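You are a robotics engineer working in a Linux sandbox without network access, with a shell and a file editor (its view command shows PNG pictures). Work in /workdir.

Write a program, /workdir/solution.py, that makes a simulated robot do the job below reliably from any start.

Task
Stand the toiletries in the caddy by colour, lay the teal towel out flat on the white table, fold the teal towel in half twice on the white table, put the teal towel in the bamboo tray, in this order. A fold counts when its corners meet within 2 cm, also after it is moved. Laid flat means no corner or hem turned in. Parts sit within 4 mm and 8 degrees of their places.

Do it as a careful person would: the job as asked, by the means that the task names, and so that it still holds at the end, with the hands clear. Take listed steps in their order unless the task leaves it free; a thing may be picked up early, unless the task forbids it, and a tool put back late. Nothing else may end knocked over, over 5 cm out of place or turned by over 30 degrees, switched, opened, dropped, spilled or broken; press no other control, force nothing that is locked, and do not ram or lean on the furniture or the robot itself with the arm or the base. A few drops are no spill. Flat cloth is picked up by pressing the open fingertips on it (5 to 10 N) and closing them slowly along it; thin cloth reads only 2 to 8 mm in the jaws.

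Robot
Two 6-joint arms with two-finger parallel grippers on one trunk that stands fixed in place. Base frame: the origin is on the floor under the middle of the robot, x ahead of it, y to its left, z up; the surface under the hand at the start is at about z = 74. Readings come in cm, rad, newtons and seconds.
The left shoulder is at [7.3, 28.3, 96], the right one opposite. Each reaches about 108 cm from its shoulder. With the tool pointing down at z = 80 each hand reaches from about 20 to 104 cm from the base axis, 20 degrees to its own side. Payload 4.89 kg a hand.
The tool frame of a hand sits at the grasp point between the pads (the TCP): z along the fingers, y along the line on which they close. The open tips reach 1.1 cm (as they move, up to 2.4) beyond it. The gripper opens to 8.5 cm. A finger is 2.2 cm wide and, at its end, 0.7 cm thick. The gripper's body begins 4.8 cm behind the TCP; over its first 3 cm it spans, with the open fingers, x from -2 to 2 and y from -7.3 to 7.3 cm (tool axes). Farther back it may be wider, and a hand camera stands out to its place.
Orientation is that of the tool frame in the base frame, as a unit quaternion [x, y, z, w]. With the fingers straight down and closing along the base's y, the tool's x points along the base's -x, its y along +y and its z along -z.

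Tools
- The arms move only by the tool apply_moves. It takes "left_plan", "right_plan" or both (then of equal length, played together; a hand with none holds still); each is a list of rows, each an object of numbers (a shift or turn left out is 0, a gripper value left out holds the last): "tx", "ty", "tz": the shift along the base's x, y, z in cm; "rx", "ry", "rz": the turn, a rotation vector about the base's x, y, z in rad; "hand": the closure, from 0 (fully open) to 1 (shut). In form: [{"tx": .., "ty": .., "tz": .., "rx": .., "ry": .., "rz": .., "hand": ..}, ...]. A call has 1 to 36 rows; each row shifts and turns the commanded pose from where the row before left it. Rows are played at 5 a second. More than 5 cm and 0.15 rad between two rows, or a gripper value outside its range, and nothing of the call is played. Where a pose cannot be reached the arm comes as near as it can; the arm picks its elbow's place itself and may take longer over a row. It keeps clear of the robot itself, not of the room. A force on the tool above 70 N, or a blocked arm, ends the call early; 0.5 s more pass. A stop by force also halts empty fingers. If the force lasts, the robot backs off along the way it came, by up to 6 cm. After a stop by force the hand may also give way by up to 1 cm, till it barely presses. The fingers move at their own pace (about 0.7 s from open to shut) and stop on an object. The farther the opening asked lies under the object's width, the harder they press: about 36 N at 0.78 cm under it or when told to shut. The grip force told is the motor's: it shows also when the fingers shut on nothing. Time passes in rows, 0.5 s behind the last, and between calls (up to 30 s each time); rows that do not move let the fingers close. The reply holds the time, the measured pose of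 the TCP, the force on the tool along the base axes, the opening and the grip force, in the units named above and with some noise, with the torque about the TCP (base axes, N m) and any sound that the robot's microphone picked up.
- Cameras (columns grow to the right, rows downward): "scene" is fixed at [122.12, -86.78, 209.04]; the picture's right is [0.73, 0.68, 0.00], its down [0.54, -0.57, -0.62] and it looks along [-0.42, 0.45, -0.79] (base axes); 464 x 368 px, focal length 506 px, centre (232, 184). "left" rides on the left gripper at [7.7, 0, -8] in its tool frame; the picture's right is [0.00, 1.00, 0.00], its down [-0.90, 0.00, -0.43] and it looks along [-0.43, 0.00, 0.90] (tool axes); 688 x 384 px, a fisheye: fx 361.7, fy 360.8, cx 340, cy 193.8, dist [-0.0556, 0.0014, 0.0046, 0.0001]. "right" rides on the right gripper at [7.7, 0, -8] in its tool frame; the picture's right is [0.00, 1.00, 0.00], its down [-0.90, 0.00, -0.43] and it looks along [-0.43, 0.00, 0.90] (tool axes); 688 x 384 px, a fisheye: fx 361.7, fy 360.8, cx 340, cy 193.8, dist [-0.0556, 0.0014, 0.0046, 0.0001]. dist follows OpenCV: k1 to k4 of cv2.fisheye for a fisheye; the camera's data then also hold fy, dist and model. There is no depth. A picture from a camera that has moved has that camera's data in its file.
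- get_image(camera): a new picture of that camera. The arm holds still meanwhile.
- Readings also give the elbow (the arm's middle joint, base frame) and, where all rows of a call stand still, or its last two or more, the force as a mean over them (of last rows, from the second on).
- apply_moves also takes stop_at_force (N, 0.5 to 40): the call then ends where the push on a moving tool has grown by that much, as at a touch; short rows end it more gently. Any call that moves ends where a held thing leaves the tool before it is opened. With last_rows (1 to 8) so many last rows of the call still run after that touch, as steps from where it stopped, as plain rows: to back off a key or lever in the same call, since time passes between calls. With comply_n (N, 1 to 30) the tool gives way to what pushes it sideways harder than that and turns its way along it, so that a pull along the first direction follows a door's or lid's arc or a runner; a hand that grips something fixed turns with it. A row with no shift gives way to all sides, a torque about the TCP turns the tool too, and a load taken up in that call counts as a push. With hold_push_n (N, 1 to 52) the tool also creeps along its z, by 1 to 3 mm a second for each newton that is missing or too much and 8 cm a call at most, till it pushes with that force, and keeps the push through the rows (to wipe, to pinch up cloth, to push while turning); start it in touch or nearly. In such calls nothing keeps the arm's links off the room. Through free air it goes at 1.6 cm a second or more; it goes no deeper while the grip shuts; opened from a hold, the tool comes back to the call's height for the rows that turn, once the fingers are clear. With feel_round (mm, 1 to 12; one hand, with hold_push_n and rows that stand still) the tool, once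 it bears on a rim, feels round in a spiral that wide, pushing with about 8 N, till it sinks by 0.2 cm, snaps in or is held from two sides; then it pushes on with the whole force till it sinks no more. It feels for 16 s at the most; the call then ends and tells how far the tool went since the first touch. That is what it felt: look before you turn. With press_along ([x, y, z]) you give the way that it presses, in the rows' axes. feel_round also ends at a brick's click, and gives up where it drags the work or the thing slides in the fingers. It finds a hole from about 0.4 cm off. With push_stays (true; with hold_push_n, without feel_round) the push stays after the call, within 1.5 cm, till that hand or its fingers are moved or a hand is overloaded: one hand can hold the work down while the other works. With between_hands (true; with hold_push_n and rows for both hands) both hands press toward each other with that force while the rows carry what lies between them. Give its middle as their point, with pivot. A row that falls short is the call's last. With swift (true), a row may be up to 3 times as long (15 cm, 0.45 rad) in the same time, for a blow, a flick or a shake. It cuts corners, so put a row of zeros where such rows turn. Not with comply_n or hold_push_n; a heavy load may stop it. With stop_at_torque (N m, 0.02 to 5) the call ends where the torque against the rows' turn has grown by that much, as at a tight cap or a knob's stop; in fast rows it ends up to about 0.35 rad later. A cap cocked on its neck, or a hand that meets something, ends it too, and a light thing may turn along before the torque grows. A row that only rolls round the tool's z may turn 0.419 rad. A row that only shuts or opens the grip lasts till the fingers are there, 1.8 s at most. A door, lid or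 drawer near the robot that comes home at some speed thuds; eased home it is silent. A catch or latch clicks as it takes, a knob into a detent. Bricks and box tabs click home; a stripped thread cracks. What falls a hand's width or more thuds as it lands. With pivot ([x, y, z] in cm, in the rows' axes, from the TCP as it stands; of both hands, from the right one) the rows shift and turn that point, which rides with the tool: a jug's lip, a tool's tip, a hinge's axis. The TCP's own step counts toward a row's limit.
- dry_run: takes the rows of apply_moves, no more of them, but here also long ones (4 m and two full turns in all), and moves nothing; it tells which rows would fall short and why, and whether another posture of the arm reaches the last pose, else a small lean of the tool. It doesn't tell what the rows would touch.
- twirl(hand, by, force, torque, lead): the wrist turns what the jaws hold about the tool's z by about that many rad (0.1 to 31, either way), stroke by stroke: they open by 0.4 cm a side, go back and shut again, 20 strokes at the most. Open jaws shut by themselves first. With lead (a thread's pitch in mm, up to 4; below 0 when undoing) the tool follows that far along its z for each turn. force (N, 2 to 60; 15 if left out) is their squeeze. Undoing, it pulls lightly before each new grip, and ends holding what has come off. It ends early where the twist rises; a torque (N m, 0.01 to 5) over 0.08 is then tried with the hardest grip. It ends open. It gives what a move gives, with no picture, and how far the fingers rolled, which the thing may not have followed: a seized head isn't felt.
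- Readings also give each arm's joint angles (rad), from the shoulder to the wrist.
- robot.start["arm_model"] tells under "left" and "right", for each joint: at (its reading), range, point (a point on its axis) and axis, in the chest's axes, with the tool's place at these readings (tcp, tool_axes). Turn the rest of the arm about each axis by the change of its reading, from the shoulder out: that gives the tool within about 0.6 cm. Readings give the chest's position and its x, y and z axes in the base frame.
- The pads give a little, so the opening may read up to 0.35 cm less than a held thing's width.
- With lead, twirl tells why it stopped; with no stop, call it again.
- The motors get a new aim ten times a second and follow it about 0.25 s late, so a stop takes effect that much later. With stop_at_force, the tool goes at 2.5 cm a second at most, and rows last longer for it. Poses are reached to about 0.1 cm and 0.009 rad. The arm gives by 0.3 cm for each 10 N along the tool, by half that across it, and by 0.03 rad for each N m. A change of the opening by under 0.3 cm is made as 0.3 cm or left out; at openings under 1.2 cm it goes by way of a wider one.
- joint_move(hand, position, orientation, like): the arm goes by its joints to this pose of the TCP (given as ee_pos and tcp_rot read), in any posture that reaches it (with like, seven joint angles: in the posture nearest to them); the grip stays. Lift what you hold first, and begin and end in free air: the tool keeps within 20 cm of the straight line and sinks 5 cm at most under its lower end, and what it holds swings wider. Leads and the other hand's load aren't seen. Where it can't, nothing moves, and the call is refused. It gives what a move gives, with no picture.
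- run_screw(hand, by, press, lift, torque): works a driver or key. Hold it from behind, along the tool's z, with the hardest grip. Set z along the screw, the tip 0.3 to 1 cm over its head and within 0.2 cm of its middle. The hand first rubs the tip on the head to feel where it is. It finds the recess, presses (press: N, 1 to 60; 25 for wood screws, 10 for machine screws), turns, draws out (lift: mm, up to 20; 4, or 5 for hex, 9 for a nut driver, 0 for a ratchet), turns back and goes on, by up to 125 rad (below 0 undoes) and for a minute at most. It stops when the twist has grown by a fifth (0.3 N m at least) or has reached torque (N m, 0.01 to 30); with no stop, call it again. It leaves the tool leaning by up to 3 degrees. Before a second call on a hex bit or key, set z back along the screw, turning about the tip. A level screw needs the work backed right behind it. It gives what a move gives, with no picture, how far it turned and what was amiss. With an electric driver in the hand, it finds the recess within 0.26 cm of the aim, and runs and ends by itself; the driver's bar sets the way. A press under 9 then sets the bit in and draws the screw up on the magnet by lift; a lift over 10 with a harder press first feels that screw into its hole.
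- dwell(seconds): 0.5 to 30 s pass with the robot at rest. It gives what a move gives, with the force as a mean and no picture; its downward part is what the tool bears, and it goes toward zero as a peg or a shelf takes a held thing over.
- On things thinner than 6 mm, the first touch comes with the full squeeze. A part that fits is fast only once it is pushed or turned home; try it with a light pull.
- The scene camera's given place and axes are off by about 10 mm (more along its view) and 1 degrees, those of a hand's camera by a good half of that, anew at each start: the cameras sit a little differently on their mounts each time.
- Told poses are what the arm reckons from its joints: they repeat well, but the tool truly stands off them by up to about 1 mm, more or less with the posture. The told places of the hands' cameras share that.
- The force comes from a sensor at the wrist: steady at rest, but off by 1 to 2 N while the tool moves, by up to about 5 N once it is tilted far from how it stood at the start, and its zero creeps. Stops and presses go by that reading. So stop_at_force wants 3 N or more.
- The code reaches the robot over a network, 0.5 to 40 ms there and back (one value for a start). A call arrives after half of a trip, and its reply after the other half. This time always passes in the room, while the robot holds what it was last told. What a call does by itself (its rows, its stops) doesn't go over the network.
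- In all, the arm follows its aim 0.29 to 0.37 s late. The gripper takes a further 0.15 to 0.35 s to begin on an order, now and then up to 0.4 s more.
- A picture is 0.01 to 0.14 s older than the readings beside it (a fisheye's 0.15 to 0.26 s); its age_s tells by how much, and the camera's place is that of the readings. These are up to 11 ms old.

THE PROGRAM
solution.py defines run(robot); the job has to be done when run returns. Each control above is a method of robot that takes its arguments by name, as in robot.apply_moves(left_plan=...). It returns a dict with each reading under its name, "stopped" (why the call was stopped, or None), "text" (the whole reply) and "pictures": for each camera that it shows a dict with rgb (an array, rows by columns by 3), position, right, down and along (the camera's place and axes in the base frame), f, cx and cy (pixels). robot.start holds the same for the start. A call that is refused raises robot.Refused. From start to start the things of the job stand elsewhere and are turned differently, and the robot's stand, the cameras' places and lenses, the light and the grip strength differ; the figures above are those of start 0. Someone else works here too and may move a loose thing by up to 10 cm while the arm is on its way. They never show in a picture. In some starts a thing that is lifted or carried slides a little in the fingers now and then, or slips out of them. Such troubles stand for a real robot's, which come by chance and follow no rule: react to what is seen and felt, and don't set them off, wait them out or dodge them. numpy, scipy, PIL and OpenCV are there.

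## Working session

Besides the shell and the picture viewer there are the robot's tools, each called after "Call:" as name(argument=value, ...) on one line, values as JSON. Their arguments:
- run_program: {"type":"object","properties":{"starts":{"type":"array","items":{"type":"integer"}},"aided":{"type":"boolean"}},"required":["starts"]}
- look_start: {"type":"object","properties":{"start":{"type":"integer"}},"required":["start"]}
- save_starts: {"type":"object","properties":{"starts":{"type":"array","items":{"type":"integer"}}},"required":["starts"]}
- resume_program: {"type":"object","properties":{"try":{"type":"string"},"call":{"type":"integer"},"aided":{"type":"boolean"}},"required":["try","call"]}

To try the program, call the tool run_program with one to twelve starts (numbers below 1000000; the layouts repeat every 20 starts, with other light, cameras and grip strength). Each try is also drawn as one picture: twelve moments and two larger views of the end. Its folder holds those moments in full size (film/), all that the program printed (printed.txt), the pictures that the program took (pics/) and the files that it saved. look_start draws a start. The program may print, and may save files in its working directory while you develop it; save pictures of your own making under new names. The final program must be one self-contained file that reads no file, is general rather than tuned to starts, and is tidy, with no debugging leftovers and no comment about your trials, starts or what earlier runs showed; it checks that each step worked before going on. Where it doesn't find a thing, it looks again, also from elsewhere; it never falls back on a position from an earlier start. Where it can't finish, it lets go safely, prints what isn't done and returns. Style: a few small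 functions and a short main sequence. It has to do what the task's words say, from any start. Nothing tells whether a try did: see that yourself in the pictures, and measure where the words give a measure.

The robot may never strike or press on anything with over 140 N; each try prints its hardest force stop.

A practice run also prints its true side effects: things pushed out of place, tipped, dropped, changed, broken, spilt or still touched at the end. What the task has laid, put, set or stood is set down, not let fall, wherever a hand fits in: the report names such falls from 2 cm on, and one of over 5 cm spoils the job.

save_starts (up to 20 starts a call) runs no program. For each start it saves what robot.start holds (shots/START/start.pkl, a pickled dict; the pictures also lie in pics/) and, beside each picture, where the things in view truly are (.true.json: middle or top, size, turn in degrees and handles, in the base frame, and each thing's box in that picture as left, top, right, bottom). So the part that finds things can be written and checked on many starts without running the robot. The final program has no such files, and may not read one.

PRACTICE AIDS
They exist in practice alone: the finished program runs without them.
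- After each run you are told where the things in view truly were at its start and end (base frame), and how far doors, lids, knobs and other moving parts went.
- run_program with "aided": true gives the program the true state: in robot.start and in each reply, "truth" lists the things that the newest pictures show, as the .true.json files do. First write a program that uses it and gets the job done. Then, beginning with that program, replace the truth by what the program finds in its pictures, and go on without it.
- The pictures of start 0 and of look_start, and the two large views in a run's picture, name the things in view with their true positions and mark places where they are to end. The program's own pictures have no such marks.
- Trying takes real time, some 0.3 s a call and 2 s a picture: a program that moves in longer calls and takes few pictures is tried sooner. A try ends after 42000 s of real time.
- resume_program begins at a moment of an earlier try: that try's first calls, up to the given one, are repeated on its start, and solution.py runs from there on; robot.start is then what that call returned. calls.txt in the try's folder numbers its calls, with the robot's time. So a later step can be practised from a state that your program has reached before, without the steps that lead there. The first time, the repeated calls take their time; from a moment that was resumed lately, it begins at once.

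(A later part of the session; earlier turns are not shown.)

```bash
cd /workdir && for d in runs/056_*; do echo $d; grep -n -E "TROUBLE|!! stopped" $d/log.txt | cut -c1-260; done; cat dev/final.sh dev/build.sh; wc -l src/*.py dev/solution_final1.py
```

```text
runs/056_start113
61:221/379 !! stopped stopped in row 13 (right hand): the force on the tool passed its limit at 90 N (the readings are from after the stop); the commanded pose is now the measured one
63:222/379 !! stopped stopped in row 1 (right hand): the force on the tool passed its limit at 70 N (the readings are from after the stop); the commanded pose is now the measured one
100:328/587 TROUBLE row 1 steps farther than a row can; nothing moved
471:1068/1935 !! stopped stopped in row 10 (left hand): the held thing left the tool; the commanded pose is now the measured one
478:1078/1951 TROUBLE the towel does not lie neatly folded
755:1706/3111 !! stopped stopped in row 7 (right hand): the held thing left the tool; the commanded pose is now the measured one
763:1720/3129 TROUBLE the towel does not lie neatly folded
runs/056_start117
713:1472/2653 !! stopped stopped in row 15 (left hand): the held thing left the tool; the commanded pose is now the measured one
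runs/056_start123
269:684/1221 !! stopped stopped in row 11 (right hand): the held thing left the tool; the commanded pose is now the measured one
302:720/1238 TROUBLE the towel does not lie neatly folded
505:1189/2065 !! stopped stopped in row 10 (right hand): the force on the tool passed its limit at 70 N (the readings are from after the stop); the commanded pose is now the measured one
runs/056_start124
463:1125/2012 !! stopped stopped in row 26 (right hand): the held thing left the tool; the commanded pose is now the measured one
runs/056_start125
312:639/1114 TROUBLE the towel does not lie neatly folded
runs/056_start126
274:753/1644 TROUBLE the towel would not lie flat
420:1099/2341 !! stopped stopped in row 9 (left hand): the held thing left the tool; the commanded pose is now the measured one
511:1314/2827 TROUBLE the towel would not lie flat
727:1849/4015 TROUBLE the towel would not lie flat
runs/056_start127
663:1656/3184 TROUBLE the towel would not lie flat
runs/056_start128
479:1102/2107 !! stopped stopped in row 9 (left hand): the held thing left the tool; the commanded pose is now the measured one
486:1112/2122 TROUBLE the towel does not lie neatly folded
runs/056_start129
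runs/056_start130
74:269/474 !! stopped stopped in row 4 (left hand): the held thing left the tool; the commanded pose is now the measured one
243:683/1205 !! stopped stopped in row 8 (left hand): the held thing left the tool; the commanded pose is now the measured one
250:693/1222 TROUBLE the towel does not lie neatly folded
runs/056_start131
67:214/321 !! stopped stopped in row 11 (left hand): the held thing left the tool; the commanded pose is now the measured one
457:1056/1966 !! stopped stopped in row 12 (right hand): the held thing left the tool; the commanded pose is now the measured one
runs/056_start132
7:66/95 !! stopped stopped in row 14 (left hand): the held thing left the tool; the commanded pose is now the measured one
223:576/1045 !! stopped stopped in row 19 (right hand): the held thing left the tool; the commanded pose is now the measured one
238:598/1071 TROUBLE first fold
501:1166/2168 !! stopped stopped in row 6 (left hand): the held thing left the tool; the commanded pose is now the measured one
531:1242/2333 !! stopped stopped in row 21 (right hand): the held thing left the tool; the commanded pose is now the measured one
cat src/*.py | grep -v '#D$' | sed 's/^    gap, upright, pose, put = max/    gap, _, pose, put = max/' | sed 's/^        except Trouble as trouble:$/        except Trouble:/' > solution.py
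python3 dev/lint.py solution.py
#!/bin/sh
# usage: build.sh [extra files]  -> solution.py ; also dev/lib.py (sources only)
cd /workdir; cat src/*.py > dev/lib.py; cat src/*.py "$@" > solution.py
   207 src/a_core.py
   173 src/b_move.py
   201 src/c_view.py
   193 src/d_find.py
   400 src/e_items.py
   122 src/f_towel.py
   248 src/g_cloth.py
   121 src/h_fold.py
   148 src/i_main.py
  1771 dev/solution_final1.py
  3584 total
```

```bash
cd /workdir && sed -n 40,110p runs/056_start113/log.txt | cut -c1-220; echo ......; sed -n 495,512p runs/056_start123/log.txt | cut -c1-220
```

```text
164/268    look 2.6 [55]
164/268    caddy 55 [-0.01 -0.06  0.06]
167/278    down -2.75 (array([ 0.1, -0. ,  0.8]), 1, '')
174/289    caddy 90 [0.09 0.06 0.05]
174/289    seated [-1.  -0.5  0.7  1.   1.   1.   1.   1.   1.   1.   1.   0.9 -0.3 -1.  -1.  -1.  -1.  -0.3] [-0.25  0.09  0.  ] 0.34 0.01 (array([ 0.1, -0. ,  0.8]), 0, '')
182/301    both 0.66 True [ 0.14 -0.1   0.  ]
182/301 teal [ 0.14 -0.1   0.  ] gap 1.6 [70.94 22.1  78.2  -1.31  0.    0.  ] [37.7   9.96 79.   -1.31  0.    0.  ] 3.6
186/305    over 0.69 [ 0.03 -0.13  0.  ]
188/312    grip 3.53 3.6
190/320    carried [6 6 6 6 6 1 1 1 1 1 1 1 1 1 1 1 1 1 1 6 6 6 6 6 6 6] 3.53 [37.73  9.95 84.48 -1.31 -0.    0.01]
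193/322    look 2.6 [43]
193/322    caddy 43 [-0.   -0.05  0.1 ]
196/332    down -2.85 (array([ 0. , -0. ,  0.8]), 0, '')
203/342    caddy 79 [0.08 0.03 0.07]
203/342    seated [1. 1. 1. 1. 1. 1. 1. 1. 1. 1. 1. 1. 1. 1. 1. 1. 1. 1.] [-0.18  0.01  0.  ] 0.33 0.43 (array([ 0. , -0. ,  0.8]), 0, '')
210/352    cloth 2 297 0.74
214/356    cloth 3 296 0.89
214/356 SEEN 0 0.27 None
214/356    holds [(-0.6, [[32.0, -26.0]]), (-0.7, [[52.0, -10.0]]), (-0.8, [[37.0, -2.0]]), (-0.9, [[32.0, -12.0]])]
214/356    plan [[32.6, -24.1]] {'right': [[32.6, -24.1, 86.9, 1.3, 0.0, 0.0], [55.0, 29.0, 122.8, 1.6, -0.6, 0.0], [55.0, -27.4, 74.9, 1.6, 0.0, 0.0]]} 2.1
218/362    drift [([-0.0, -0.2], 7)]
221/379 !! stopped stopped in row 13 (right hand): the force on the tool passed its limit at 90 N (the readings are from after the stop); the commanded pose is now the measured one
221/379    pinch [('right', np.float64(74.1), 0.44)]
222/379 !! stopped stopped in row 1 (right hand): the force on the tool passed its limit at 70 N (the readings are from after the stop); the commanded pose is now the measured one
231/390    cloth 2 301 0.73
235/394    cloth 3 291 0.89
235/394 SEEN 1 0.27 None
235/394    holds [(-0.3, [[52.0, -10.0]]), (-0.4, [[37.0, -2.0]]), (-0.5, [[45.0, -3.0]]), (-0.7, [[32.0, -12.0]])]
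235/394    plan [[50.6, -9.9]] {'right': [[50.6, -9.9, 86.9, 0.2, 0.0, 0.0], [30.0, -11.0, 122.8, 0.0, 0.0, 0.0], [77.4, -11.0, 74.9, 0.0, 0.0, 0.0]]} 3.8
239/398    drift [([-0.0, 0.2], 10)]
242/414    pinch [('right', np.float64(74.5), 0.8)]
257/445    cloth 2 527 0.88
257/445 SEEN 2 0.48 None
257/445    holds [(7.3, [[44.0, -5.0], [60.0, -24.0]]), (6.6, [[60.0, -24.0], [82.0, -9.0]]), (0.0, [[44.0, -5.0]]), (-0.5, [[60.0, -24.0]])]
257/445    plan [[45.8, -5.0], [59.8, -22.5]] {'left': [[45.8, -5.0, 86.9, -0.9, 0.0, 0.0], [77.5, -2.3, 114.4, -1.6, -0.6, 0.0], [34.5, -2.3, 74.9, -1.6, 0.0, 0.0]], 'right': [[59.8, -22.5, 86.9, -0.9, 0.0, 0.0], [77.5,
263/451    drift [([-0.0, -0.2], 5), ([-0.0, -0.0], 1)]
268/473    pinch [('left', np.float64(74.4), 0.61), ('right', np.float64(74.6), 0.8)]
271/482    stretch 22.36 22.83 2.9 2.5
283/504    cloth 2 765 0.73
287/508    cloth 3 770 0.88
287/508 SEEN 3 0.69 None
287/508    holds [(7.7, [[59.0, -1.0], [32.0, -1.0]]), (7.3, [[31.0, -26.0], [58.0, -31.0]]), (4.6, [[32.0, -1.0], [31.0, -26.0]]), (-0.3, [[61.0, -21.0]])]
287/508    plan [[57.3, -2.4], [32.9, -2.3]] {'left': [[57.3, -2.4, 86.9, -0.0, 0.0, 0.0], [77.5, 1.2, 114.4, 1.6, 0.6, 0.0], [34.5, 1.2, 74.9, 1.6, 0.0, 0.0]], 'right': [[32.9, -2.3, 86.9, -0.0, 0.0, 0.0], [77.5, -23.2,
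293/514    drift [([-0.0, -0.2], 1), ([-0.2, -0.0], 6)]
298/534    pinch [('left', np.float64(74.4), 0.71), ('right', np.float64(74.3), 0.57)]
301/544    stretch 24.34 24.84 2.9 2.5
313/566    cloth 2 1112 0.75
317/570    cloth 3 1126 0.89
317/570 SEEN 4 1.0 [41.52 27.73 40.51 27.08]
317/570 0done [[0.0, 0.0, 0.9], [0.6, -27.1, 0.8], [42.1, -25.6, 0.3], [40.5, 2.1, 0.3]] 1.0 75.0 {'box': array([[ 31.94, -24.37],
       [ 73.43, -22.75],
       [ 71.65,   4.92],
       [ 31.2 ,   2.7 ]]), 'tries': 4}
317/570 1before [[0.0, 0.0, 0.9], [-27.1, 1.0, 0.8], [-0.2, -40.6, 0.3], [-28.0, -40.6, 0.3]] 1.0 75.0 {'mid': array([ 52.24, -10.  ]), 'box': array([[ 71.84,   4.93],
       [ 30.98,   2.56],
       [ 31.95, -24.5 ],
       [ 73.58, -22.92]])}
323/577    drift [([-0.0, -0.0], 4), ([0.2, -0.2], 1)]
327/586    stack 4.49 [ 1.7 -0.3  1.1]
327/586    stack 0.11 [ 0.9 -0.3  3. ]
328/587 TROUBLE row 1 steps farther than a row can; nothing moved
338/601    cloth 2 1111 0.74
342/605    cloth 3 1125 0.89
342/605 SEEN 0 1.0 [41.35 27.87 40.51 27.15]
342/605 0done [[0.0, 0.0, 0.9], [-27.1, 1.0, 0.8], [-28.0, -40.6, 0.3], [-0.2, -40.6, 0.3]] 1.0 75.0 {'box': array([[ 31.94, -24.37],
       [ 73.27, -22.9 ],
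       [ 71.65,   4.92],
       [ 31.2 ,   2.77]]), 'tries': 0}
342/605    holds [(9.5, [[32.0, -24.0], [73.0, -23.0]]), (9.4, [[73.0, -23.0], [71.0, 5.0]]), (9.2, [[31.0, 3.0], [32.0, -24.0]]), (9.0, [[71.0, 5.0], [31.0, 3.0]])]
342/605    plan [[33.4, -22.8], [71.7, -21.4]] {'left': [[33.4, -22.8, 86.9, 0.0, 0.0, 0.0], [35.8, 1.5, 100.9, 0.0, 0.0, 0.0], [35.8, -24.0, 74.9, 0.0, 0.0, 0.0]], 'right': [[71.7, -21.4, 86.9, 0.0, 0.0, 0.0], [74.2, 1.
348/612    drift [([-0.0, -0.2], 4), ([-0.0, -0.0], 1)]
......
1152/1990    holds [(-0.4, [[49.0, -6.0]]), (-0.8, [[40.0, -0.0]]), (-0.8, [[25.0, 4.0]]), (-0.9, [[33.0, 1.0]])]
1152/1990    plan [[47.3, -7.1]] {'right': [[47.3, -7.1, 86.9, 0.7, 0.0, 0.0], [77.5, 9.5, 122.8, 0.5, -0.6, 0.0], [33.0, -16.2, 74.9, 0.5, 0.0, 0.0]]} 3.3
1156/1995    drift [([-0.4, -0.0], 4)]
1159/2006    pinch [('right', np.float64(74.5), 0.68)]
1174/2037    cloth 2 525 0.75
1178/2042    cloth 3 523 0.9
1178/2042 SEEN 4 0.48 None
1178/2042    holds [(6.3, [[56.0, 8.0], [27.0, -19.0]]), (2.8, [[27.0, -19.0], [68.0, 2.0]]), (0.2, [[68.0, 2.0]]), (-0.1, [[56.0, 8.0]])]
1178/2042    plan [[56.5, 5.9], [28.8, -18.2]] {'left': [[56.5, 5.9, 86.9, 0.7, 0.0, 0.0], [75.0, 12.9, 100.9, 1.6, 0.0, 0.0], [40.5, 12.9, 74.9, 1.6, 0.0, 0.0]], 'right': [[28.8, -18.2, 86.9, 0.7, 0.0, 0.0], [75.0, -23.
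1184/2048    drift [([-0.0, -0.0], 5), ([-0.0, -0.0], 3)]
1189/2065 !! stopped stopped in row 10 (right hand): the force on the tool passed its limit at 70 N (the readings are from after the stop); the commanded pose is now the measured one
1189/2065    pinch [('left', np.float64(74.6), 1.33), ('right', np.float64(74.0), 1.28)]
1199/2083    cloth 2 526 0.75
1203/2087    cloth 3 523 0.9
1203/2087 SEEN 5 0.48 None
1203/2087    holds [(0.3, [[27.0, -19.0], [68.0, 2.0]]), (-0.5, [[56.0, 8.0], [27.0, -19.0]]), (-0.7, [[68.0, 2.0]]), (-1.2, [[56.0, 8.0]])]
1203/2087    plan [[29.0, -18.1], [66.2, 1.2]] {'right': [[29.0, -18.1, 86.9, 0.5, 0.0, 0.0], [27.3, 11.6, 100.4, 0.3, 0.0, 0.0], [36.1, -21.3, 74.9, 0.3, 0.0, 0.0]], 'left': [[66.2, 1.2, 86.9, 0.5, 0.0, 0.0], [67.7, 22.
1209/2093    drift [([-0.0, -0.0], 4), ([-0.0, -0.0], 4)]
```

```bash
cd /workdir && cat src/g_cloth.py src/f_towel.py
```

```text
# ---------------------------------------------------------------- holding cloth

PINCH = 4.6          # the opening with which the fingertips are set on the cloth
LOW = TABLE_Z + 0.9  # fingertips that hold cloth just off the table
HOVER = TABLE_Z + 9
ARMS_APART = 0.5
SCOOP_ROLL = 0.35


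def way_gaps(arms, hand, ways, width):
    """The least clearance along each of many ways."""
    return arms.room.clearance(hand, ways.reshape(-1, 6), width).reshape(ways.shape[:2]).min(1)


def variants(xy, heights, yaw, rolls=0.0):
    """Ways that take the fingertips through these places, with the hand turned by half turns and leaning."""
    return np.array([posed(xy, heights, flipped, pitch, rolls * np.cos(flipped - yaw))
                     for flipped in wrap(yaw, np.pi) + np.array([0, np.pi, -np.pi]) for pitch in (0, 0.15, -0.15, 0.3, -0.3)])


def assign(arms, grips, width, choices=BOTH):
    """All clear ways to give each grip, an array of ways to choose from, a hand and one of them; best first."""
    found = []
    for hands in itertools.permutations(choices, len(grips)):
        short = []
        for hand, ways in zip(hands, grips):
            gaps = np.minimum(way_gaps(arms, hand, ways, width), 2.0)
            costs = 4 * np.abs(ways[:, 0, 4]) + 0.15 * np.abs(ways[:, :, 3]).max(1)
            costs += 0.004 * norm(ways[:, :, :2] - [20, 42 * SIDE[hand]]).max(1)
            short.append([(gaps[k], costs[k], ways[k]) for k in np.argsort(costs) if gaps[k] > 0.3])
        for choice in itertools.product(*short):
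            gaps, costs, ways = zip(*choice)
            ways = dict(zip(hands, ways))
            gap = min(*gaps, arms_gap(*(ways.get(hand, ASIDE[hand]) for hand in BOTH), width).min() - ARMS_APART)
            found += [(sum(costs) - gap, ways)] if gap > 0.3 else []
    return [ways for _, ways in sorted(found, key=lambda entry: entry[0])]


def touch(arms, cloth, poses, opening):
    """Set the open fingertips on the cloth, if it still lies as it was seen. Returns whether it did."""
    arms.travel({hand: at_height(poses[hand], HOVER) if hand in poses else ASIDE[hand] for hand in BOTH},
                floor=HOVER + 3, width=opening)
    drifts = [cloth.drift(table_view(arms, hand), pose[:2]) for hand, pose in poses.items()]
    log("   drift", [(d[0].round(1).tolist(), round(d[1])) for d in drifts])  #D
    if max(miss for _, miss in drifts) > (25 if cloth.area > 450 else 50):
        return False
    for (hand, pose), (shift, _) in zip(poses.items(), drifts):
        arms.move({hand: [at_height(pose + posed(shift), HOVER - 2)]})
        arms.move({hand: [at_height(pose + posed(shift), TABLE_Z + 0.4 - set_back(opening))]}, step=0.3, stop_at_force=5)
    return True


def pinch(arms, cloth, poses):
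    """Press the open fingertips on the cloth and close them slowly along it. Returns whether all then hold it."""
    hands = list(poses)
    if not touch(arms, cloth, poses, PINCH):
        return False
    arms.grip(hands, [PINCH] * 3 + list(np.linspace(PINCH, 0, 10)) + [0], hold_push_n=7, press_along=[0, 0, -1])
    log("   pinch", [(hand, round(arms.pose[hand][2], 1), arms.width(hand)) for hand in hands])  #D
    if not arms.reply["stopped"]:
        arms.move({hand: [raised(arms.pose[hand], 1.5)] for hand in hands}, step=0.8)
        if holds_cloth(arms, hands):
            return True
    release(arms, hands, smooth=True)
    return False


def pinned(pin, widths, rolls):
    """For these openings and rolls, the poses that keep the upper fingertip where the rolled pose pin is."""
    poses = posed(pin[:2], *pin[2:5], np.sign(pin[5]) * rolls)
    axes, widths = tool_axes(poses), np.asarray(widths)[..., None]
    poses[..., :3] += set_back(widths) * axes[..., 2] - np.sign(pin[5]) * widths / 2 * axes[..., 1]
    return poses


def scoop(arms, cloth, pins, depth, gap):
    """Take all layers at an edge: one fingertip pins them so deep inside it, the other closes along the table.

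    Returns whether the cloth still lay as it was seen.
    """
    opening, paths = depth + 1.0, {}
    firsts = {hand: pinned(pin, opening, 0.03) for hand, pin in pins.items()}
    if not touch(arms, cloth, firsts, opening):
        return False
    widths = np.r_[opening, np.linspace(opening, gap, int(3 * (opening - gap)) + 1), gap]
    for hand, pin in pins.items():
        pin, spans = pin + (arms.pose[hand] - firsts[hand]) * [1, 1, 1, 0, 0, 0], np.maximum(widths, 1.0)
        thickness = pin[2] - arms.room.ground(pin[:2]) - 1.1 * abs(pin[4]) - 0.22
        log("   stack", thickness, arms.force(hand))  #D
        paths[hand] = pinned(raised(pin, -0.1), spans, np.clip(thickness / (spans + 0.7), 0.03, SCOOP_ROLL))
    arms.move({hand: path[:1] for hand, path in paths.items()})
    arms.play(paths, widths[1:])
    log("   scooped", [arms.reply[hand + "_grip_force"] for hand in pins])  #D
    if loose := [hand for hand in pins if arms.reply[hand + "_grip_force"] < 3]:
        arms.grip(loose, [gap - 0.32] * 2)
    return True


def holds_cloth(arms, hands):
    return all(0.12 < arms.width(hand) < 3 for hand in hands)


def release(arms, hands, opening=PINCH, slide=0 * UP, smooth=False):
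    """Open, sliding this way, and rise. To smooth a pinched fold out, the fingertips bear on it as they part."""
    widths = list(np.linspace(1.2, opening + 0.6, int(opening) + 2))
    if smooth:
        arms.grip(hands, [0] * 4 + widths, slide, hold_push_n=3, press_along=[0, 0, -1])
    arms.grip(hands, widths[-1:] if smooth else widths, slide)
    arms.move({hand: way_out(arms.pose[hand]) for hand in hands}, step=2.0)


def way_out(pose):
    """Back along the fingers, then up, the roll undone."""
    back = np.r_[-tool_axes(pose)[:, 2], 0, 0, 0]
    return [pose + back, pose + 2 * back, pose + 3.5 * back, (pose + 3.5 * back) * [1, 1, 1, 1, 1, 0] + posed([0, 0], 5.5)]


def stretch(arms, ways):
    """Draw the hands apart till the cloth between them is taut, as far as the arms then have room on these ways."""
    apart = posed(unit(heading(arms.pose[LEFT] - arms.pose[RIGHT])))
    left, right = sampled([ways[hand] for hand in BOTH], 4.0)
    most = next((by for by in (2.5, 1.5, 0.8) if arms_gap(left + by * apart, right - by * apart, 1).min() > 2.6), 0.3)
    span = norm((arms.pose[LEFT] - arms.pose[RIGHT])[:2])  #D
    arms.move({hand: [arms.pose[hand] + most * SIDE[hand] * apart] for hand in BOTH}, step=0.12, stop_at_force=4)
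    log("   stretch", span, norm((arms.pose[LEFT] - arms.pose[RIGHT])[:2]), (arms.force(RIGHT) - arms.force(LEFT)) @ apart[:3] / 2, most)  #D


# ---------------------------------------------------------------- laying the towel out

GOING = np.array([0, 1 / 3, 2 / 3, 1, 1, 1, 1, 1])   # at each pose of a way: the share of the way to its start,
DRAWN = np.array([0, 0, 0, 0, 0.1, 0.4, 0.75, 1])    # and that of drawing the cloth out from there


def free_stretches(room, hang, breadth):
    """Rows of start, direction, length and merit for drawing out cloth that hangs so long and so broad.

    Best is a long stretch, square to the table, that leaves the cloth where the hands have the most room.
    """
    roomy = (room.low + room.high) / 2 * [0.5, 1] + [25, -1]
    starts = grid(room.low + 3, room.high, 2.5).reshape(-1, 2)
    starts = starts[(room.free_gap(starts) > 4) & (starts[:, 0] < 85) & (np.abs(starts[:, 1]) < 40)]
    angles, found = np.arange(-np.pi, np.pi, np.pi / 12), []
    for extra in (10, 5, 1):
        swept = grid([-1, -0.5], [hang + extra + 4.1, 0.51], np.array([(hang + extra + 5) / 10, 1 / 8]))
        swept = np.array([turned(swept.reshape(-1, 2) * [1, breadth], angle) for angle in angles])
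        gaps = room.free_gap(starts[:, None, None] + swept).min(2)
        away = norm(starts[:, None] + (extra + hang / 2) * unit(angles) - roomy)
        merit = np.minimum(gaps, 4) + 0.1 * extra - 0.12 * away + 0.6 * np.cos(4 * angles) * (breadth in TOWEL)
        i, j = np.nonzero(gaps > 1)
        found.append(np.c_[starts[i], angles[j], np.full(len(i), hang + extra), merit[i, j]])
    return np.vstack(found)


def drawing_ways(poses, options, heights):
    """Ways, by option and hand, that lift the cloth, bring it over the start, turning as one, and draw it out."""
    here, starts, turns = poses[:, :2].mean(0), options[:, None, :2], GOING * options[:, 5:]
    pulls = options[:, 3:4] * unit(options[:, 2])
    middles = here + GOING[:, None] * (starts - here) + DRAWN[:, None] * pulls[:, None]
    return np.stack([posed(middles + norm(pose[:2] - here) * unit(heading(pose[:2] - here) + turns),
                           heights, pose[3] + turns, pose[4]) for pose in poses], 1)


def plan_drawing(arms, poses, options, ahead, period, heights):
    """The ways for the best of these stretches that the hands can follow from their poses, or None.

    Without turning, the hands would have to draw toward ahead, give or take period.
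    """
    room, hands = arms.room, list(poses)
    turns = wrap(options[:, 2] - ahead, period)
    options = np.c_[options, turns][np.argsort(0.5 * np.abs(turns) - options[:, 4])][:4000]
    best = -np.inf, None
    for first in range(0, len(options), 100):
        ways = drawing_ways(np.array(list(poses.values())), options[first:first + 100], heights)
        under = np.linspace(ways[:, 0, 1:3, :2], ways[:, -1, 1:3, :2], 5, axis=1).reshape(len(ways), 10, 2)
        clear = room.post_gap(lifted(lifted(under, TABLE_Z + 7), 3)) > 1
        for k, hand in enumerate(hands):
            leans = np.array([ways[:, k] + posed([0, 0], pitch=lean * (GOING - DRAWN)) for lean in (0, 0.6, -0.6)])
            gaps = np.minimum(way_gaps(arms, hand, np.concatenate(leans), 1).reshape(3, -1), [[2], [1.9], [1.9]])
            ways[:, k] = leans[gaps.argmax(0), np.arange(len(ways))]
            clear &= gaps.max(0) > 1
        for way in ways[clear][:8]:
            gap = arms.clearance(dict(zip(hands, np.hstack([way, raised(way[:, -1:], 9)]))), 1, ASIDE)
            best = max(best, (gap - first / 500, dict(zip(hands, way))), key=lambda plan: plan[0]) if gap > 0.3 else best
            if best[0] > 0.9 - first / 250:
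                return best[1]
    return best[1]


def holds_to_try(cloth, let_go_at, tries):
    """Where to take the towel up next, best first: the corners, the length that will hang, and its breadth.

    Best is a straight edge as long as one of the towel's own, by both of its ends. Failing that, the two
    ends of a diagonal, or else a single tip: from either, the towel falls open further.
    """
    found = []
    doubt = {k: 3 * max(cloth.angles[k] - 1.75, 0) + 1.5 * max(1.3 - cloth.angles[k], 0)
             + 1.5 * (norm(let_go_at - cloth.outline[k]) < 7).sum() ** 2 for k in cloth.corners}
    for a, b in itertools.permutations(cloth.corners, 2):
        length, bulge = norm(cloth.outline[a] - cloth.outline[b]), cloth.bulge(a, b)
        for edge, other in (TOWEL, TOWEL[::-1]):
            if -3.5 < length - edge < 1.5 and bulge < 3 and cloth.area > 380:
                found.append((10 - doubt[a] - doubt[b] - bulge - 0.6 * abs(length - edge), (a, b), other - 3, edge))
        if a < b and length > norm(TOWEL) - 5 and tries % 4 != 3:
            found.append((4.5 - 0.5 * (doubt[a] + doubt[b]) - 0.3 * abs(length - norm(TOWEL)), (a, b), 24, length))
    for k in cloth.corners:
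        far = norm(let_go_at - cloth.outline[k]).min() if len(let_go_at) else norm(cloth.outline[k] - cloth.middle)
        found.append((0.03 * far - 1 - 0.5 * abs(cloth.angles[k] - 1.5), (k,), norm(TOWEL) - 3, 18))
    log("   holds", [(round(float(f[0]), 1), [cloth.outline[k].round(0).tolist() for k in f[1]]) for f in sorted(found, reverse=True)[:4]])  #D
    return [hold[1:] for hold in sorted(found, reverse=True)]


def plan_spread(arms, cloth, corners, hang, breadth):
    """Ways for hands that pinch the cloth at these corners and draw it out, or None."""
    points = [cloth.outline[k] + (1.9 + max(1.5 - cloth.angles[k], 0)) * cloth.inward[k] for k in corners]
    yaw = heading(points[1] - points[0] if len(points) == 2 else cloth.inward[corners[0]])
    ahead, period = yaw - np.pi / 2 * (len(points) - 1), 2 * np.pi if breadth in TOWEL else np.pi
    heights = LOW + np.interp(GOING + DRAWN, [0, 1, 2], [12, hang + 1.5, 0])
    options = free_stretches(arms.room, hang, breadth)
    for ways in assign(arms, [variants(xy, (LOW, HOVER, heights[0]), yaw) for xy in points], PINCH)[:4]:
        ways = plan_drawing(arms, {hand: way[0] for hand, way in ways.items()}, options, ahead, period, heights)
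        log("   plan", np.round(points, 1).tolist(), ways and {h: w[[0, 3, -1]].round(1).tolist() for h, w in ways.items()}, ways and round(arms.clearance(ways, 1, ASIDE), 1))  #D
        if ways:
            return ways
    return None


def draw_out(arms, ways):
    """Lift the held cloth till it hangs still, taut between the hands, draw it out along the ways and let go."""
    arms.move({hand: way[:4] for hand, way in ways.items()}, step=2.5)
    if len(ways) == 2 and holds_cloth(arms, ways):
        stretch(arms, {hand: way[3:] for hand, way in ways.items()})
    arms.robot.dwell(seconds=1.5)
    arms.move({hand: way[4:] + posed((arms.pose[hand] - way[3])[:2]) for hand, way in ways.items()}, step=1.8)
    toward = heading(sum(way[-1] - way[3] for way in ways.values()))
    release(arms, list(ways), PINCH, lifted(0.6 * unit(toward), 0), smooth=True)


def spread(arms, cloth, let_go_at, tries):
    """Take the towel up and draw it out once. Returns where the hands have let go of it since it last moved."""
    for hold in holds_to_try(cloth, let_go_at, tries):
        if ways := plan_spread(arms, cloth, *hold):
            if pinch(arms, cloth, {hand: way[0] for hand, way in ways.items()}):
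                draw_out(arms, ways)
                let_go_at = []
            return np.array([*let_go_at, *(arms.pose[hand][:2] for hand in ways)])
    raise Trouble("there is no way to take the towel up")


# ---------------------------------------------------------------- seeing the towel

TOWEL = np.array([27.5, 41.0])
THICKNESS = 0.55
CELL = 0.2
WATCHING = {LEFT: posed([52, 17], 114, 0, 0.35), RIGHT: posed([66, -17], 112, 0, 0.2)}


def table_view(arms, camera, view=None):
    """A picture in which all that the other arm and the tall things cover counts as not seen."""
    view = view or arms.look(camera)
    posts = np.vstack(list(arms.room.posts.values()))
    posts = posts[posts[:, 3] > TABLE_Z + 3]
    balls = [np.c_[posts[:, :2], TABLE_Z + share * (posts[:, 3] - TABLE_Z - posts[:, 2] / 2), posts[:, 2] * 1.2]
             for share in (0.4, 0.6, 0.8, 1)]
    balls += [part[0] + [0, 0, 0, 1.5] for hand in BOTH
              for part in arm_shape(hand, arms.pose[hand], OPEN)[hand == camera:2]]
    for *middle, radius in np.vstack(balls):
        if (middle - view.position) @ view.axes[2] > 0:
            size = 1.1 * view.picture["f"] * radius / norm(middle - view.position)
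            cv2.circle(view.clear, view.project(middle).astype(int).tolist(), int(size) + 1, 0, -1)
    return view


class Cloth:
    """The towel as it shows from above: the cells that it covers, its outline (anticlockwise) and its corners."""

    def __init__(self, room, views, z):
        self.origin, self.z = room.low - 5, z
        points = lifted(grid(self.origin, room.high + 5, CELL), z)
        votes = weights = best = 0
        for view in views:
            rays = view.position - points
            sight = view.sample(view.clear, points) * rays[..., 2] / norm(rays)
            weight = sight ** 6 / norm(rays) ** 2
            votes, weights = votes + weight * view.sample(view.colour("teal"), points), weights + weight
            best = np.maximum(best, sight)
        covered = ndimage.gaussian_filter(votes / (weights + 1e-12), 1) > 0.5
        covered = cv2.morphologyEx(covered.astype(np.uint8), cv2.MORPH_OPEN, np.ones((3, 3)))
        lines = cv2.findContours(covered, cv2.RETR_EXTERNAL, cv2.CHAIN_APPROX_NONE)[0]
        line = max(lines, key=cv2.contourArea, default=np.zeros((1, 1, 2), np.int32))
        self.area = cv2.contourArea(line) * CELL ** 2
        self.mask = cv2.drawContours(0 * covered, [line], 0, 1, -1)
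        self.sight = ndimage.minimum_filter(best, 9)[line[:, 0, 1], line[:, 0, 0]]
        self.outline = ndimage.gaussian_filter1d(self.origin + CELL * line[:, 0, ::-1], 1, axis=0, mode="wrap")
        self.middle = self.origin + CELL * np.argwhere(self.mask).mean(0)
        back, ahead = (np.roll(self.outline, steps, 0) - self.outline for steps in (14, -14))
        self.angles = (heading(back) - heading(ahead)) % (2 * np.pi)
        self.inward = unit(heading(ahead) + self.angles / 2)
        self.corners = np.nonzero((self.angles == ndimage.minimum_filter1d(self.angles, 25, mode="wrap"))
                                  & (self.angles < 2.4))[0]

    def between(self, first, last):
        """The outline from one of its points on to another."""
        return np.roll(self.outline, -first, 0)[:(last - first) % len(self.outline) + 1]

    def bulge(self, first, last):
        """How far the outline strays from the straight line between two of its points."""
        part = self.between(first, last) - self.outline[first]
        return np.abs(turned(part, -heading(part[-1]))[:, 1]).max()

    def rectangle(self):
        """The four corners, if the outline has just four straight sides that meet squarely; else None."""
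        four = np.sort(sorted(self.corners, key=lambda k: self.angles[k])[:4])
        if len(four) < 4 or max(self.bulge(a, b) for a, b in zip(four, np.roll(four, -1))) > 1.3:
            return None
        corners = self.outline[four] - 0.25 * self.inward[four]
        directions = heading(np.roll(corners, -1, 0) - corners)
        square = np.abs(wrap(directions - np.roll(directions, 1) - np.pi / 2)).max() < 0.16
        return corners if square and np.abs(self.angles[four] - np.pi / 2).max() < 0.45 else None

    def box(self):
        """Four corners, anticlockwise, each as far out along both sides as the outline reaches near it."""
        middle, _, degrees = cv2.minAreaRect(np.float32(self.outline))
        own = turned(self.outline - middle, -np.radians(degrees))
        corners = [sign * (sign * own[own @ sign > (own @ sign).max() - 2]).max(0)
                   for sign in np.array([[1, 1], [-1, 1], [-1, -1], [1, -1]])]
        return middle + turned(corners, np.radians(degrees))

    def drift(self, view, xy):
        """How far the cloth round xy lies from where it was seen, and the area that does not match even so."""
        first = np.round((xy - self.origin) / CELL).astype(int)
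        points = self.origin + CELL * (first + grid([-60, -60], [61, 61], 1))
        seen = evidence([view], "teal", lifted(points, self.z)).astype(np.float32)
        known = np.pad(self.mask, 68)[first[0]:first[0] + 137, first[1]:first[1] + 137]
        fits = cv2.matchTemplate(2 * known.astype(np.float32) - 1, seen, cv2.TM_CCORR)
        shifts = -CELL * grid([-8, -8], [9, 9], 1)
        misses = (np.abs(seen).sum() - fits) / 2 * CELL ** 2 + 0.8 * norm(shifts)
        return shifts.reshape(-1, 2)[misses.argmin()], misses.min()


def see_towel(arms):
    """Look the table over from above, till the whole outline of the towel has been seen steeply."""
    room = arms.room
    arms.travel(WATCHING)
    arms.grip(BOTH, [OPEN])
    views = [table_view(arms, hand) for hand in BOTH]
    spots = list(room.low + TABLE_SIZE * [[0.25, 0.25], [0.25, 0.7], [0.7, 0.25], [0.7, 0.7]])
    for _ in range(7):
        cloth = Cloth(room, views, TABLE_Z + 1)
        log("   cloth", len(views), round(cloth.area), round(cloth.sight.min(), 2))  #D
        if cloth.area > 100 and cloth.sight.min() > 0.75:
            break
        spot = cloth.outline[cloth.sight.argmin()] if cloth.area > 100 or not spots else spots.pop(0)
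        hand = LEFT if spot[1] > 0 else RIGHT
        views.append(table_view(arms, hand, arms.inspect(hand, lifted(spot, TABLE_Z), 42 + len(views), 0, 0.3)))
    if cloth.area < 100:
        raise Trouble("the towel is not to be seen")
    layers = min(TOWEL.prod() / cloth.area, 4)
    return Cloth(room, views, room.ground(cloth.middle) + 0.1 + layers * THICKNESS / 2)


def sides(corners):
    return norm(np.roll(corners, -1, 0) - corners)


def facing(corners, toward):
    """A box's corners, anticlockwise, beginning with the two that lie this way."""
    corners = corners[np.argsort(heading(corners - corners.mean(0)))]
    return np.roll(corners, -np.argmax(np.sin(heading(np.roll(corners, -1, 0) - corners) - toward)), 0)
```

```bash
cd /workdir && cat src/a_core.py src/b_move.py
```

```text
"""Stand the toiletries in the caddy, spread the towel, fold it twice and put it in the tray.

Lengths are in cm and angles in rad, in the base frame. A hand's pose is (x, y, z, yaw, pitch, roll):
the point between the shut fingertips, the turn about the vertical, the lean about the line on which
the fingers close, and the slope of that line. The hand's camera is on the side opposite to the yaw's
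direction. A positive pitch swings the fingertips toward that side, a positive roll to the yaw's left.
"""
import collections
import contextlib
import itertools

import cv2
import numpy as np
from scipy import ndimage
from scipy.spatial.transform import Rotation

LEFT, RIGHT = "left", "right"
BOTH = (LEFT, RIGHT)
SIDE = {LEFT: 1, RIGHT: -1}
TIP = 2.4            # the shut fingertips, beyond the TCP
OPEN = 8.5
LOOK_DOWN = 0.44     # the pitch at which a hand's camera looks straight down
TABLE_Z = 74.0
CRUISE_Z = 91.0      # fingertips at this height pass over all that stands on the table
WALL_GAP = 6.5       # how far the arms may reach past the table's left edge, toward the wall
UP = np.array([0.0, 0.0, 1.0])


class Trouble(Exception):
    """A step that could not be done."""


# ---------------------------------------------------------------- geometry

def unit(angle):
    return np.stack([np.cos(angle), np.sin(angle)], -1)


def heading(v):
    v = np.asarray(v)
    return np.arctan2(v[..., 1], v[..., 0])


def wrap(angle, period=2 * np.pi):
    return (angle + period / 2) % period - period / 2


def norm(v):
    return np.linalg.norm(v, axis=-1)


def lifted(xy, z):
    """Points of the plane, put at height z."""
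    xy = np.asarray(xy, float)
    return np.concatenate([xy, np.broadcast_to(np.asarray(z, float)[..., None], xy.shape[:-1] + (1,))], -1)


def turned(xy, angle):
    c, s = np.cos(angle), np.sin(angle)
    return np.asarray(xy, float) @ np.array([[c, s], [-s, c]])


def grid(low, high, cell):
    lines = (np.arange(*line) for line in zip(low, high, np.broadcast_to(cell, 2)))
    return np.stack(np.meshgrid(*lines, indexing="ij"), -1)


def tool_axes(pose):
    """The tool's x, y and z axes as the columns of a matrix, for one pose or many."""
    pose = np.asarray(pose, float)
    yaw, pitch, roll = pose[..., 3], pose[..., 4:5], pose[..., 5:6]
    back, left = lifted(-unit(yaw), 0), lifted(unit(yaw + np.pi / 2), 0)
    down, closing = np.sin(roll) * left - np.cos(roll) * UP, np.cos(roll) * left + np.sin(roll) * UP
    return np.stack([np.cos(pitch) * back - np.sin(pitch) * down, closing, np.sin(pitch) * back + np.cos(pitch) * down], -1)


def posed(xy, z=0.0, yaw=0.0, pitch=0.0, roll=0.0):
    """One pose or many, or a change of pose, from its parts."""
    return np.stack(np.broadcast_arrays(*np.moveaxis(np.asarray(xy, float), -1, 0), z, yaw, pitch, roll), -1)


def raised(pose, by):
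    return pose + posed([0, 0], by)


def at_height(pose, z):
    pose = np.array(pose, float)
    pose[..., 2] = z
    return pose


def sampled(ways, step, turn=0.13):
    """Cut the hands' lines of poses into equally many steps, none longer than step and turn."""
    ways = np.array(ways, float)
    parts = [ways[:, :1]]
    for a, b in zip(ways.swapaxes(0, 1), ways.swapaxes(0, 1)[1:]):
        count = max(norm((b - a)[:, :3]).max() / step, norm((b - a)[:, 3:]).max() / turn)
        parts.append(np.linspace(a, b, int(np.ceil(count)) + 1, axis=1)[:, 1:])
    return np.concatenate(parts, 1)


# ---------------------------------------------------------------- the robot's shape

def set_back(width):
    """How far the fingertips, at this opening, stay behind where they are when shut."""
    return 1.3 * (width / OPEN) ** 2.5


def hand_balls(width):
    """Balls (x, y, z, radius; tool axes, from the shut fingertips) that fill the hand."""
    half, back = width / 2, set_back(width)
    finger = [(x, half + 0.35, -back - z, 0.45) for x in (-0.7, 0.7) for z in (0.45, 1.6, 2.8)]
    finger += [(0, half + 0.9, -back - 4.2, 1.3), (0, half + 2.0, -back - 5.4, 1.4),
               (0, 0.3 * width + 3.2, -7.8, 1.9), (0, 0.2 * width + 3.6, -10.0, 1.9)]
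    body = [(0, 0, -9.2, 2.0), (0, 0, -12.5, 3.9), (0, 0, -16.5, 4.0), (-4.5, 0, -12.3, 2.5), (8.2, 0, -11.6, 2.2)]
    return np.array(finger + [(x, -y, z, r) for x, y, z, r in finger] + body)


def arm_shape(hand, poses, width):
    """For each pose: the balls of hand and forearm, those of upper arm and base, and the reach to spare."""
    poses = np.atleast_2d(np.asarray(poses, float))
    axes, side, upper, fore = tool_axes(poses), SIDE[hand], 42.5, 39.2
    base, z = np.array([6.0, 42.0 * side, 96.0]), axes[:, :, 2]
    wrist = poses[:, :3] - 26.6 * z
    swing = heading(wrist - base) + side * np.arcsin(np.minimum(13.4 / norm((wrist - base)[:, :2]), 1))
    ahead, across = lifted(unit(swing), 0), lifted(unit(swing + np.pi / 2), 0)
    link = np.cross(z, across)
    link /= norm(link)[:, None] + 1e-9
    knuckle = wrist - 10 * link
    out, rise = ((knuckle - base) * ahead).sum(1), knuckle[:, 2] - base[2]
    span = np.hypot(out, rise)
    slope = np.arctan2(rise, out) + np.arccos(np.clip((upper ** 2 + span ** 2 - fore ** 2) / (2 * upper * span), -1, 1))
    elbow = base + upper * (np.cos(slope)[:, None] * ahead + np.sin(slope)[:, None] * UP)
    twist = np.arctan2((np.cross(-link, axes[:, :, 0]) * -z).sum(1), (-link * axes[:, :, 0]).sum(1))
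    twist = poses[:, 3] - swing + wrap(twist - poses[:, 3] + swing)
    spare = np.min([upper + fore - 1.5 - span, span - 14, out - 6, 20 * (2.9 - np.abs(twist)),
                    20 * (0.9 - np.abs((z * across).sum(1)))], 0)
    inward = -side * across
    end = knuckle - 12.7 * inward
    own = hand_balls(width)
    moving = [(wrist + 6 * z, 4.0), (wrist, 4.4), (wrist - 2 * z, 4.4), (wrist - 5 * link, 4.0), (knuckle, 4.4),
              (knuckle - 2 * link, 4.4), (end + 6 * inward, 4.0), (end - 1.2 * inward, 5.9)]
    moving += [(end + share * (elbow + 0.7 * inward - end), 4.6) for share in (0.18, 0.36, 0.54, 0.72)]
    fixed = [(base + 13.8 * inward + share * (elbow - base), radius)
             for share, radius in ((0, 7.3), (0.2, 5.6), (0.4, 5.4), (0.6, 5.4), (0.8, 5.6), (1, 7.3))]
    fixed += [(elbow + 0.7 * inward, 6.2), (base + 0 * elbow, 7.3), (base - 10 * UP + 0 * elbow, 7.6)]
    moving, fixed = (np.stack([lifted(p, r) for p, r in balls], 1) for balls in (moving, fixed))
    placed = lifted(poses[:, None, :3] + np.einsum("nij,kj->nki", axes, own[:, :3]), own[:, 3])
    return np.concatenate([placed, moving], 1), fixed, spare


def ball_gap(a, b):
    """The least gap between two sets of balls, for each pose."""
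    gaps = norm(a[:, :, None, :3] - b[:, None, :, :3]) - a[:, :, None, 3] - b[:, None, :, 3]
    return gaps.min((1, 2))


def arms_gap(left, right, width=OPEN):
    """The gap between the two arms, for each pair of poses."""
    a, b = (np.concatenate(arm_shape(hand, poses, width)[:2], 1) for hand, poses in zip(BOTH, (left, right)))
    coarse = a[0, :, 3] > 1
    return ball_gap(a[:, coarse], b[:, coarse])


class Room:
    """The table with the wall and fence beside it, and what stands on it as posts: x, y, radius, top."""

    def __init__(self):
        self.low, self.high = np.array([20.0, -70.0]), np.array([90.0, 49.0])
        self.posts, self.items = {}, {}
        self.caddy = self.tray = None

    def ground(self, xy):
        return TRAY_FLOOR if in_box(xy, self.tray, TRAY_SIZE) else TABLE_Z

    def post_gap(self, balls, but=()):
        gaps = np.full(balls.shape[:2], 10.0)
        for posts in (p for name, p in self.posts.items() if name not in but and len(p)):
            reach = np.ptp(posts[:, :2], axis=0) / 2 + posts[:, 2].max() + 10
            near = (np.abs(balls[..., :2] - posts[:, :2].mean(0)) < reach).all(-1)
            near &= balls[..., 2] - balls[..., 3] < posts[:, 3].max() + 5
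            aside = norm(balls[near][:, None, :2] - posts[:, :2]) - posts[:, 2]
            above = balls[near][:, None, 2] - posts[:, 3]
            gap = np.hypot(np.maximum(aside, 0), np.maximum(above, 0)) + np.minimum(np.maximum(aside, above), 0)
            gaps[near] = np.minimum(gaps[near], gap.min(1) - balls[near][:, 3])
        return gaps.min(1)

    def free_gap(self, xy):
        """How far these points of the table are from its edges and from all that stands on it."""
        cells = grid(self.low - 1, self.high + 1.1, 1.0)
        posts = np.vstack(list(self.posts.values()))
        gaps = np.minimum((norm(cells[..., None, :] - posts[:, :2]) - posts[:, 2]).min(-1),
                          np.minimum(cells - self.low, self.high - cells).min(-1))
        return ndimage.map_coordinates(gaps, np.moveaxis(xy - cells[0, 0], -1, 0), order=1, mode="nearest")

    def clearance(self, hand, poses, width=OPEN, but=()):
        """For each pose, how far the arm stays from touching anything or running out of reach."""
        moving, fixed, spare = arm_shape(hand, poses, width)
        every = np.concatenate([moving, fixed], 1)
        x, y, z, r = np.moveaxis(every, -1, 0)
        beam = np.hypot(np.maximum(x - 17, 0), np.maximum(z - 80, 0)) - r
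        mast = np.hypot(x - 3, y) - 4 - r
        coarse = moving[:, moving[0, :, 3] > 1]
        gaps = [spare, self.post_gap(moving[:, :-4], but), ball_gap(coarse[:, :-6], fixed) + 1,
                (self.high[1] + WALL_GAP - y - r).min(1), (self.high[0] - 1 - x - r).min(1),
                beam[:, :-2].min(1), mast.min(1), (coarse[..., 2] - coarse[..., 3]).min(1) - TABLE_Z]
        return np.min(gaps, 0)


# ---------------------------------------------------------------- moving the arms

def closure(width):
    return float(np.clip(1 - width / OPEN, 0, 1))


class Arms:
    """Moves the hands between poses, clear of the room, and takes their pictures."""

    def __init__(self, robot, room):
        self.robot, self.room = robot, room
        self.pose, self.mount = ({hand: np.zeros(6) for hand in BOTH} for _ in range(2))
        self.aim = {}
        self.note(robot.start, BOTH)

    def note(self, reply, hands):
        """Take the hands' poses from a reply; their aim lies deeper by what the arm gives."""
        self.reply = reply
        for hand in hands:
            tcp, axes = np.array(reply[hand + "_ee_pos"]), Rotation.from_quat(reply[hand + "_tcp_rot"]).as_matrix()
            yaw = self.pose[hand][3] + wrap(heading(axes[:, 1]) - np.pi / 2 - self.pose[hand][3])
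            self.pose[hand] = np.r_[tcp + TIP * axes[:, 2], yaw, np.arctan2(axes[2, 0], -axes[2, 2]), np.arcsin(axes[2, 1])]
            if hand in self.aim and np.abs(self.aim[hand][1] - axes).max() < 0.02:
                axes = self.aim[hand][1]
            push = self.force(hand)[2]
            self.aim[hand] = tcp - 0.03 * push * (push > 3) * UP, axes

    def force(self, hand):
        return np.array(self.reply[hand + "_force"])

    def width(self, hand):
        return self.reply[hand + "_gripper_width"]

    def rows(self, hand, path):
        rows, (tcp, axes) = [], self.aim[hand]
        for pose in path:
            new_axes = tool_axes(pose)
            new_tcp = pose[:3] - TIP * new_axes[:, 2]
            change = np.r_[new_tcp - tcp, Rotation.from_matrix(new_axes @ axes.T).as_rotvec()]
            rows.append(dict(zip(("tx", "ty", "tz", "rx", "ry", "rz"), change.tolist())))
            tcp, axes = new_tcp, new_axes
        return rows, (tcp, axes)

    def play(self, paths, widths=(), **options):
        """One call, with a row for each pose of the paths; its first rows ask for these openings."""
        plans = {}
        for hand, path in paths.items():
            plans[hand + "_plan"], self.aim[hand] = self.rows(hand, path)
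            self.pose[hand] = path[-1]
            for row, width in zip(plans[hand + "_plan"], widths):
                row["hand"] = closure(width)
        self.note(self.robot.apply_moves(**plans, **options), list(paths))

    def move(self, ways, step=4.2, width=None, persist=True, **options):
        """Take each hand along its line of poses, both in step. Returns why that ended early, if it did.

        With persist, the hands go on even if what they hold slips out.
        """
        hands = list(ways)
        paths = sampled([np.vstack([self.pose[hand], ways[hand]]) for hand in hands], step)[:, 1:]
        while paths.size:
            count = min(paths.shape[1], 36)
            self.play(dict(zip(hands, paths[:, :count])), [] if width is None else [width], **options)
            now, stopped = np.array([self.pose[hand] for hand in hands])[:, None], self.reply["stopped"]
            apart = norm((paths[:, :count] - now) * [1, 1, 1, 10, 10, 10]).max(0)
            if stopped and persist and "left the tool" in stopped:
                count = apart.argmin()
            elif stopped or apart[-1] > 2.5:
                return stopped or "the arm fell short"
            paths = paths[:, count:]
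            if paths.size:
                paths = sampled(np.concatenate([now, paths], 1), step * 1.01)[:, 1:]
        return None

    def grip(self, hands, widths, slide=0 * UP, **options):
        """Step the fingers through these openings, one to a row, sliding by so much for each cm they part."""
        shifts = np.outer(np.diff(widths, prepend=widths[0]), slide).tolist()
        rows = [{"hand": closure(width), "tx": x, "ty": y, "tz": z} for width, (x, y, z) in zip(widths, shifts)]
        self.note(self.robot.apply_moves(**{hand + "_plan": rows for hand in hands}, **options), hands)

    def clearance(self, ways, width=OPEN, others=None, ends=0):
        """The least gap on the ways of one hand or both: to each other and, but for so many legs at the ends, to the room."""
        both = {**(others or self.pose), **dict(zip(ways, sampled(list(ways.values()), 4.0, 0.25)))}
        paths = sampled([way[ends:len(way) - ends] for way in ways.values()], 4.0, 0.25)
        paths = paths[:, min(ends, paths.shape[1] - 1):]
        return min(arms_gap(both[LEFT], both[RIGHT], width).min() - 0.5,
                   *(self.room.clearance(hand, path, width).min() for hand, path in zip(ways, paths)))

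    def reaches(self, ways):
        """Whether the robot itself finds that it can follow these ways."""
        paths = sampled([np.vstack([self.pose[hand], way]) for hand, way in ways.items()], 15, 0.8)[:, 1:37]
        plans = {hand + "_plan": self.rows(hand, path)[0] for hand, path in zip(ways, paths)}
        with contextlib.suppress(self.robot.Refused):
            text = self.robot.dry_run(**plans)["text"]  #D
            if "fall short" in text: log("   dry", text[:200])  #D
            return "fall short" not in text  #D
            return "fall short" not in self.robot.dry_run(**plans)["text"]
        return False

    def routes(self, goals, floor):
        """Ways to the goals, up to floor, over and down: the straight one, then ever wider detours.

        Where both hands go, one may wait for the other, or get out from under it before it rises.
        """
        chance = np.random.default_rng(0)
        for detour in np.linspace(0, 1, 250) ** 0.3:
            ways = {}
            for hand, goal in goals.items():
                first, last = (at_height(pose, max(pose[2], floor)) for pose in (self.pose[hand], goal))
                if len(goals) > 1 and detour * chance.random() > 0.4:
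                    first = self.pose[hand]
                via = first + np.clip(np.c_[[1, 2]] / 3 + detour * chance.normal(0, 0.5), 0, 1) * (last - first)
                hub = chance.normal([50, 24 * SIDE[hand], first[2]], 10)
                via[:, :3] += detour * chance.random() * (hub - via[:, :3])
                via[:, 2] = np.maximum(via[:, 2], min(first[2], last[2]))
                ways[hand] = np.vstack([self.pose[hand], first, via, last, goal])
            yield ways

    def part(self, width):
        """Shift both hands a little, level, to where the arms have more room."""
        steps = np.r_[7 * unit(np.arange(8) * np.pi / 4), [[0, 0]]]
        options = [{hand: self.pose[hand] + posed([0.3 * step, step]) for hand, step in zip(BOTH, pair)}
                   for pair in itertools.product(steps, repeat=2)]
        options.sort(key=lambda ways: -self.clearance(ways, width))
        if ways := next(filter(self.reaches, options[:6]), None):
            self.move(ways, step=2.0)

    def travel(self, goals, floor=CRUISE_Z, width=None, step=4.2):
        """Take hands to their goals by the first way that is well clear, or else by the clearest."""
        shape = max(width or 0, *(self.width(hand) for hand in goals))
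        if len(goals) > 1 and arms_gap(self.pose[LEFT], self.pose[RIGHT], shape)[0] < 1.5:
            self.part(shape)
        straight, narrow = next(self.routes(goals, floor)), []
        at_start, at_goal = (self.clearance({hand: straight[hand][part] for hand in goals}, shape, ends=1) - 0.2
                             for part in ([0, 1, 1], [-2, -2, -1]))
        for ways in self.routes(goals, floor):
            gap = self.clearance(ways, shape, ends=1)
            if gap > min(max(at_start, 0.3), max(at_goal, -1), 2) and self.reaches(ways):
                break
            narrow += [(-gap, ways)] if gap > -0.5 else []
        else:
            ways = next((ways for _, ways in sorted(narrow, key=lambda way: way[0])[:4] if self.reaches(ways)), None)
        stopped = self.move(ways, step, width) if ways else "there is no clear way for the hands"
        if stopped:
            raise Trouble(stopped)

    def look(self, camera, wait=0.6):
        """A picture, taken once the arms have come to rest."""
        self.reply = self.robot.dwell(seconds=wait)
        picture = self.robot.get_image(camera=camera)["pictures"][camera]
        return View(picture, self.mount.get(camera))

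    def inspect(self, hand, point, distance, yaw=0.0, pitch=LOOK_DOWN, floor=CRUISE_Z - 4):
        """A picture of this point, from the clear pose that is most like the one asked for."""
        changes = sorted(itertools.product(np.arange(-3, 3.1, 0.25), (0, -0.2, 0.2, -0.4, 0.4, -0.6), (0, 4, 8)),
                         key=lambda change: np.abs(change) @ [1, 3, 0.15])
        poses = np.array([view_pose(point, distance + more, yaw + turn, pitch + lean) for turn, lean, more in changes])
        clear = (self.room.clearance(hand, poses) > 1.5) & (poses[:, 2] > floor)
        clear &= arms_gap(*(poses if h == hand else self.pose[h] for h in BOTH)) > 4
        for pose in poses[clear][:20:4]:
            with contextlib.suppress(Trouble):
                self.travel({hand: pose}, floor)
                break
        return self.look(hand)


def view_pose(point, distance, yaw, pitch=LOOK_DOWN):
    """The pose from which a hand's camera has this point a little above the middle of its picture."""
    axes = tool_axes(posed([0, 0], 0, yaw, pitch))
    camera = point - distance * axes @ [-0.33, 0, 0.944]
    return np.r_[camera - axes @ [7.7, 0, -8 - TIP], yaw, pitch, 0]
```

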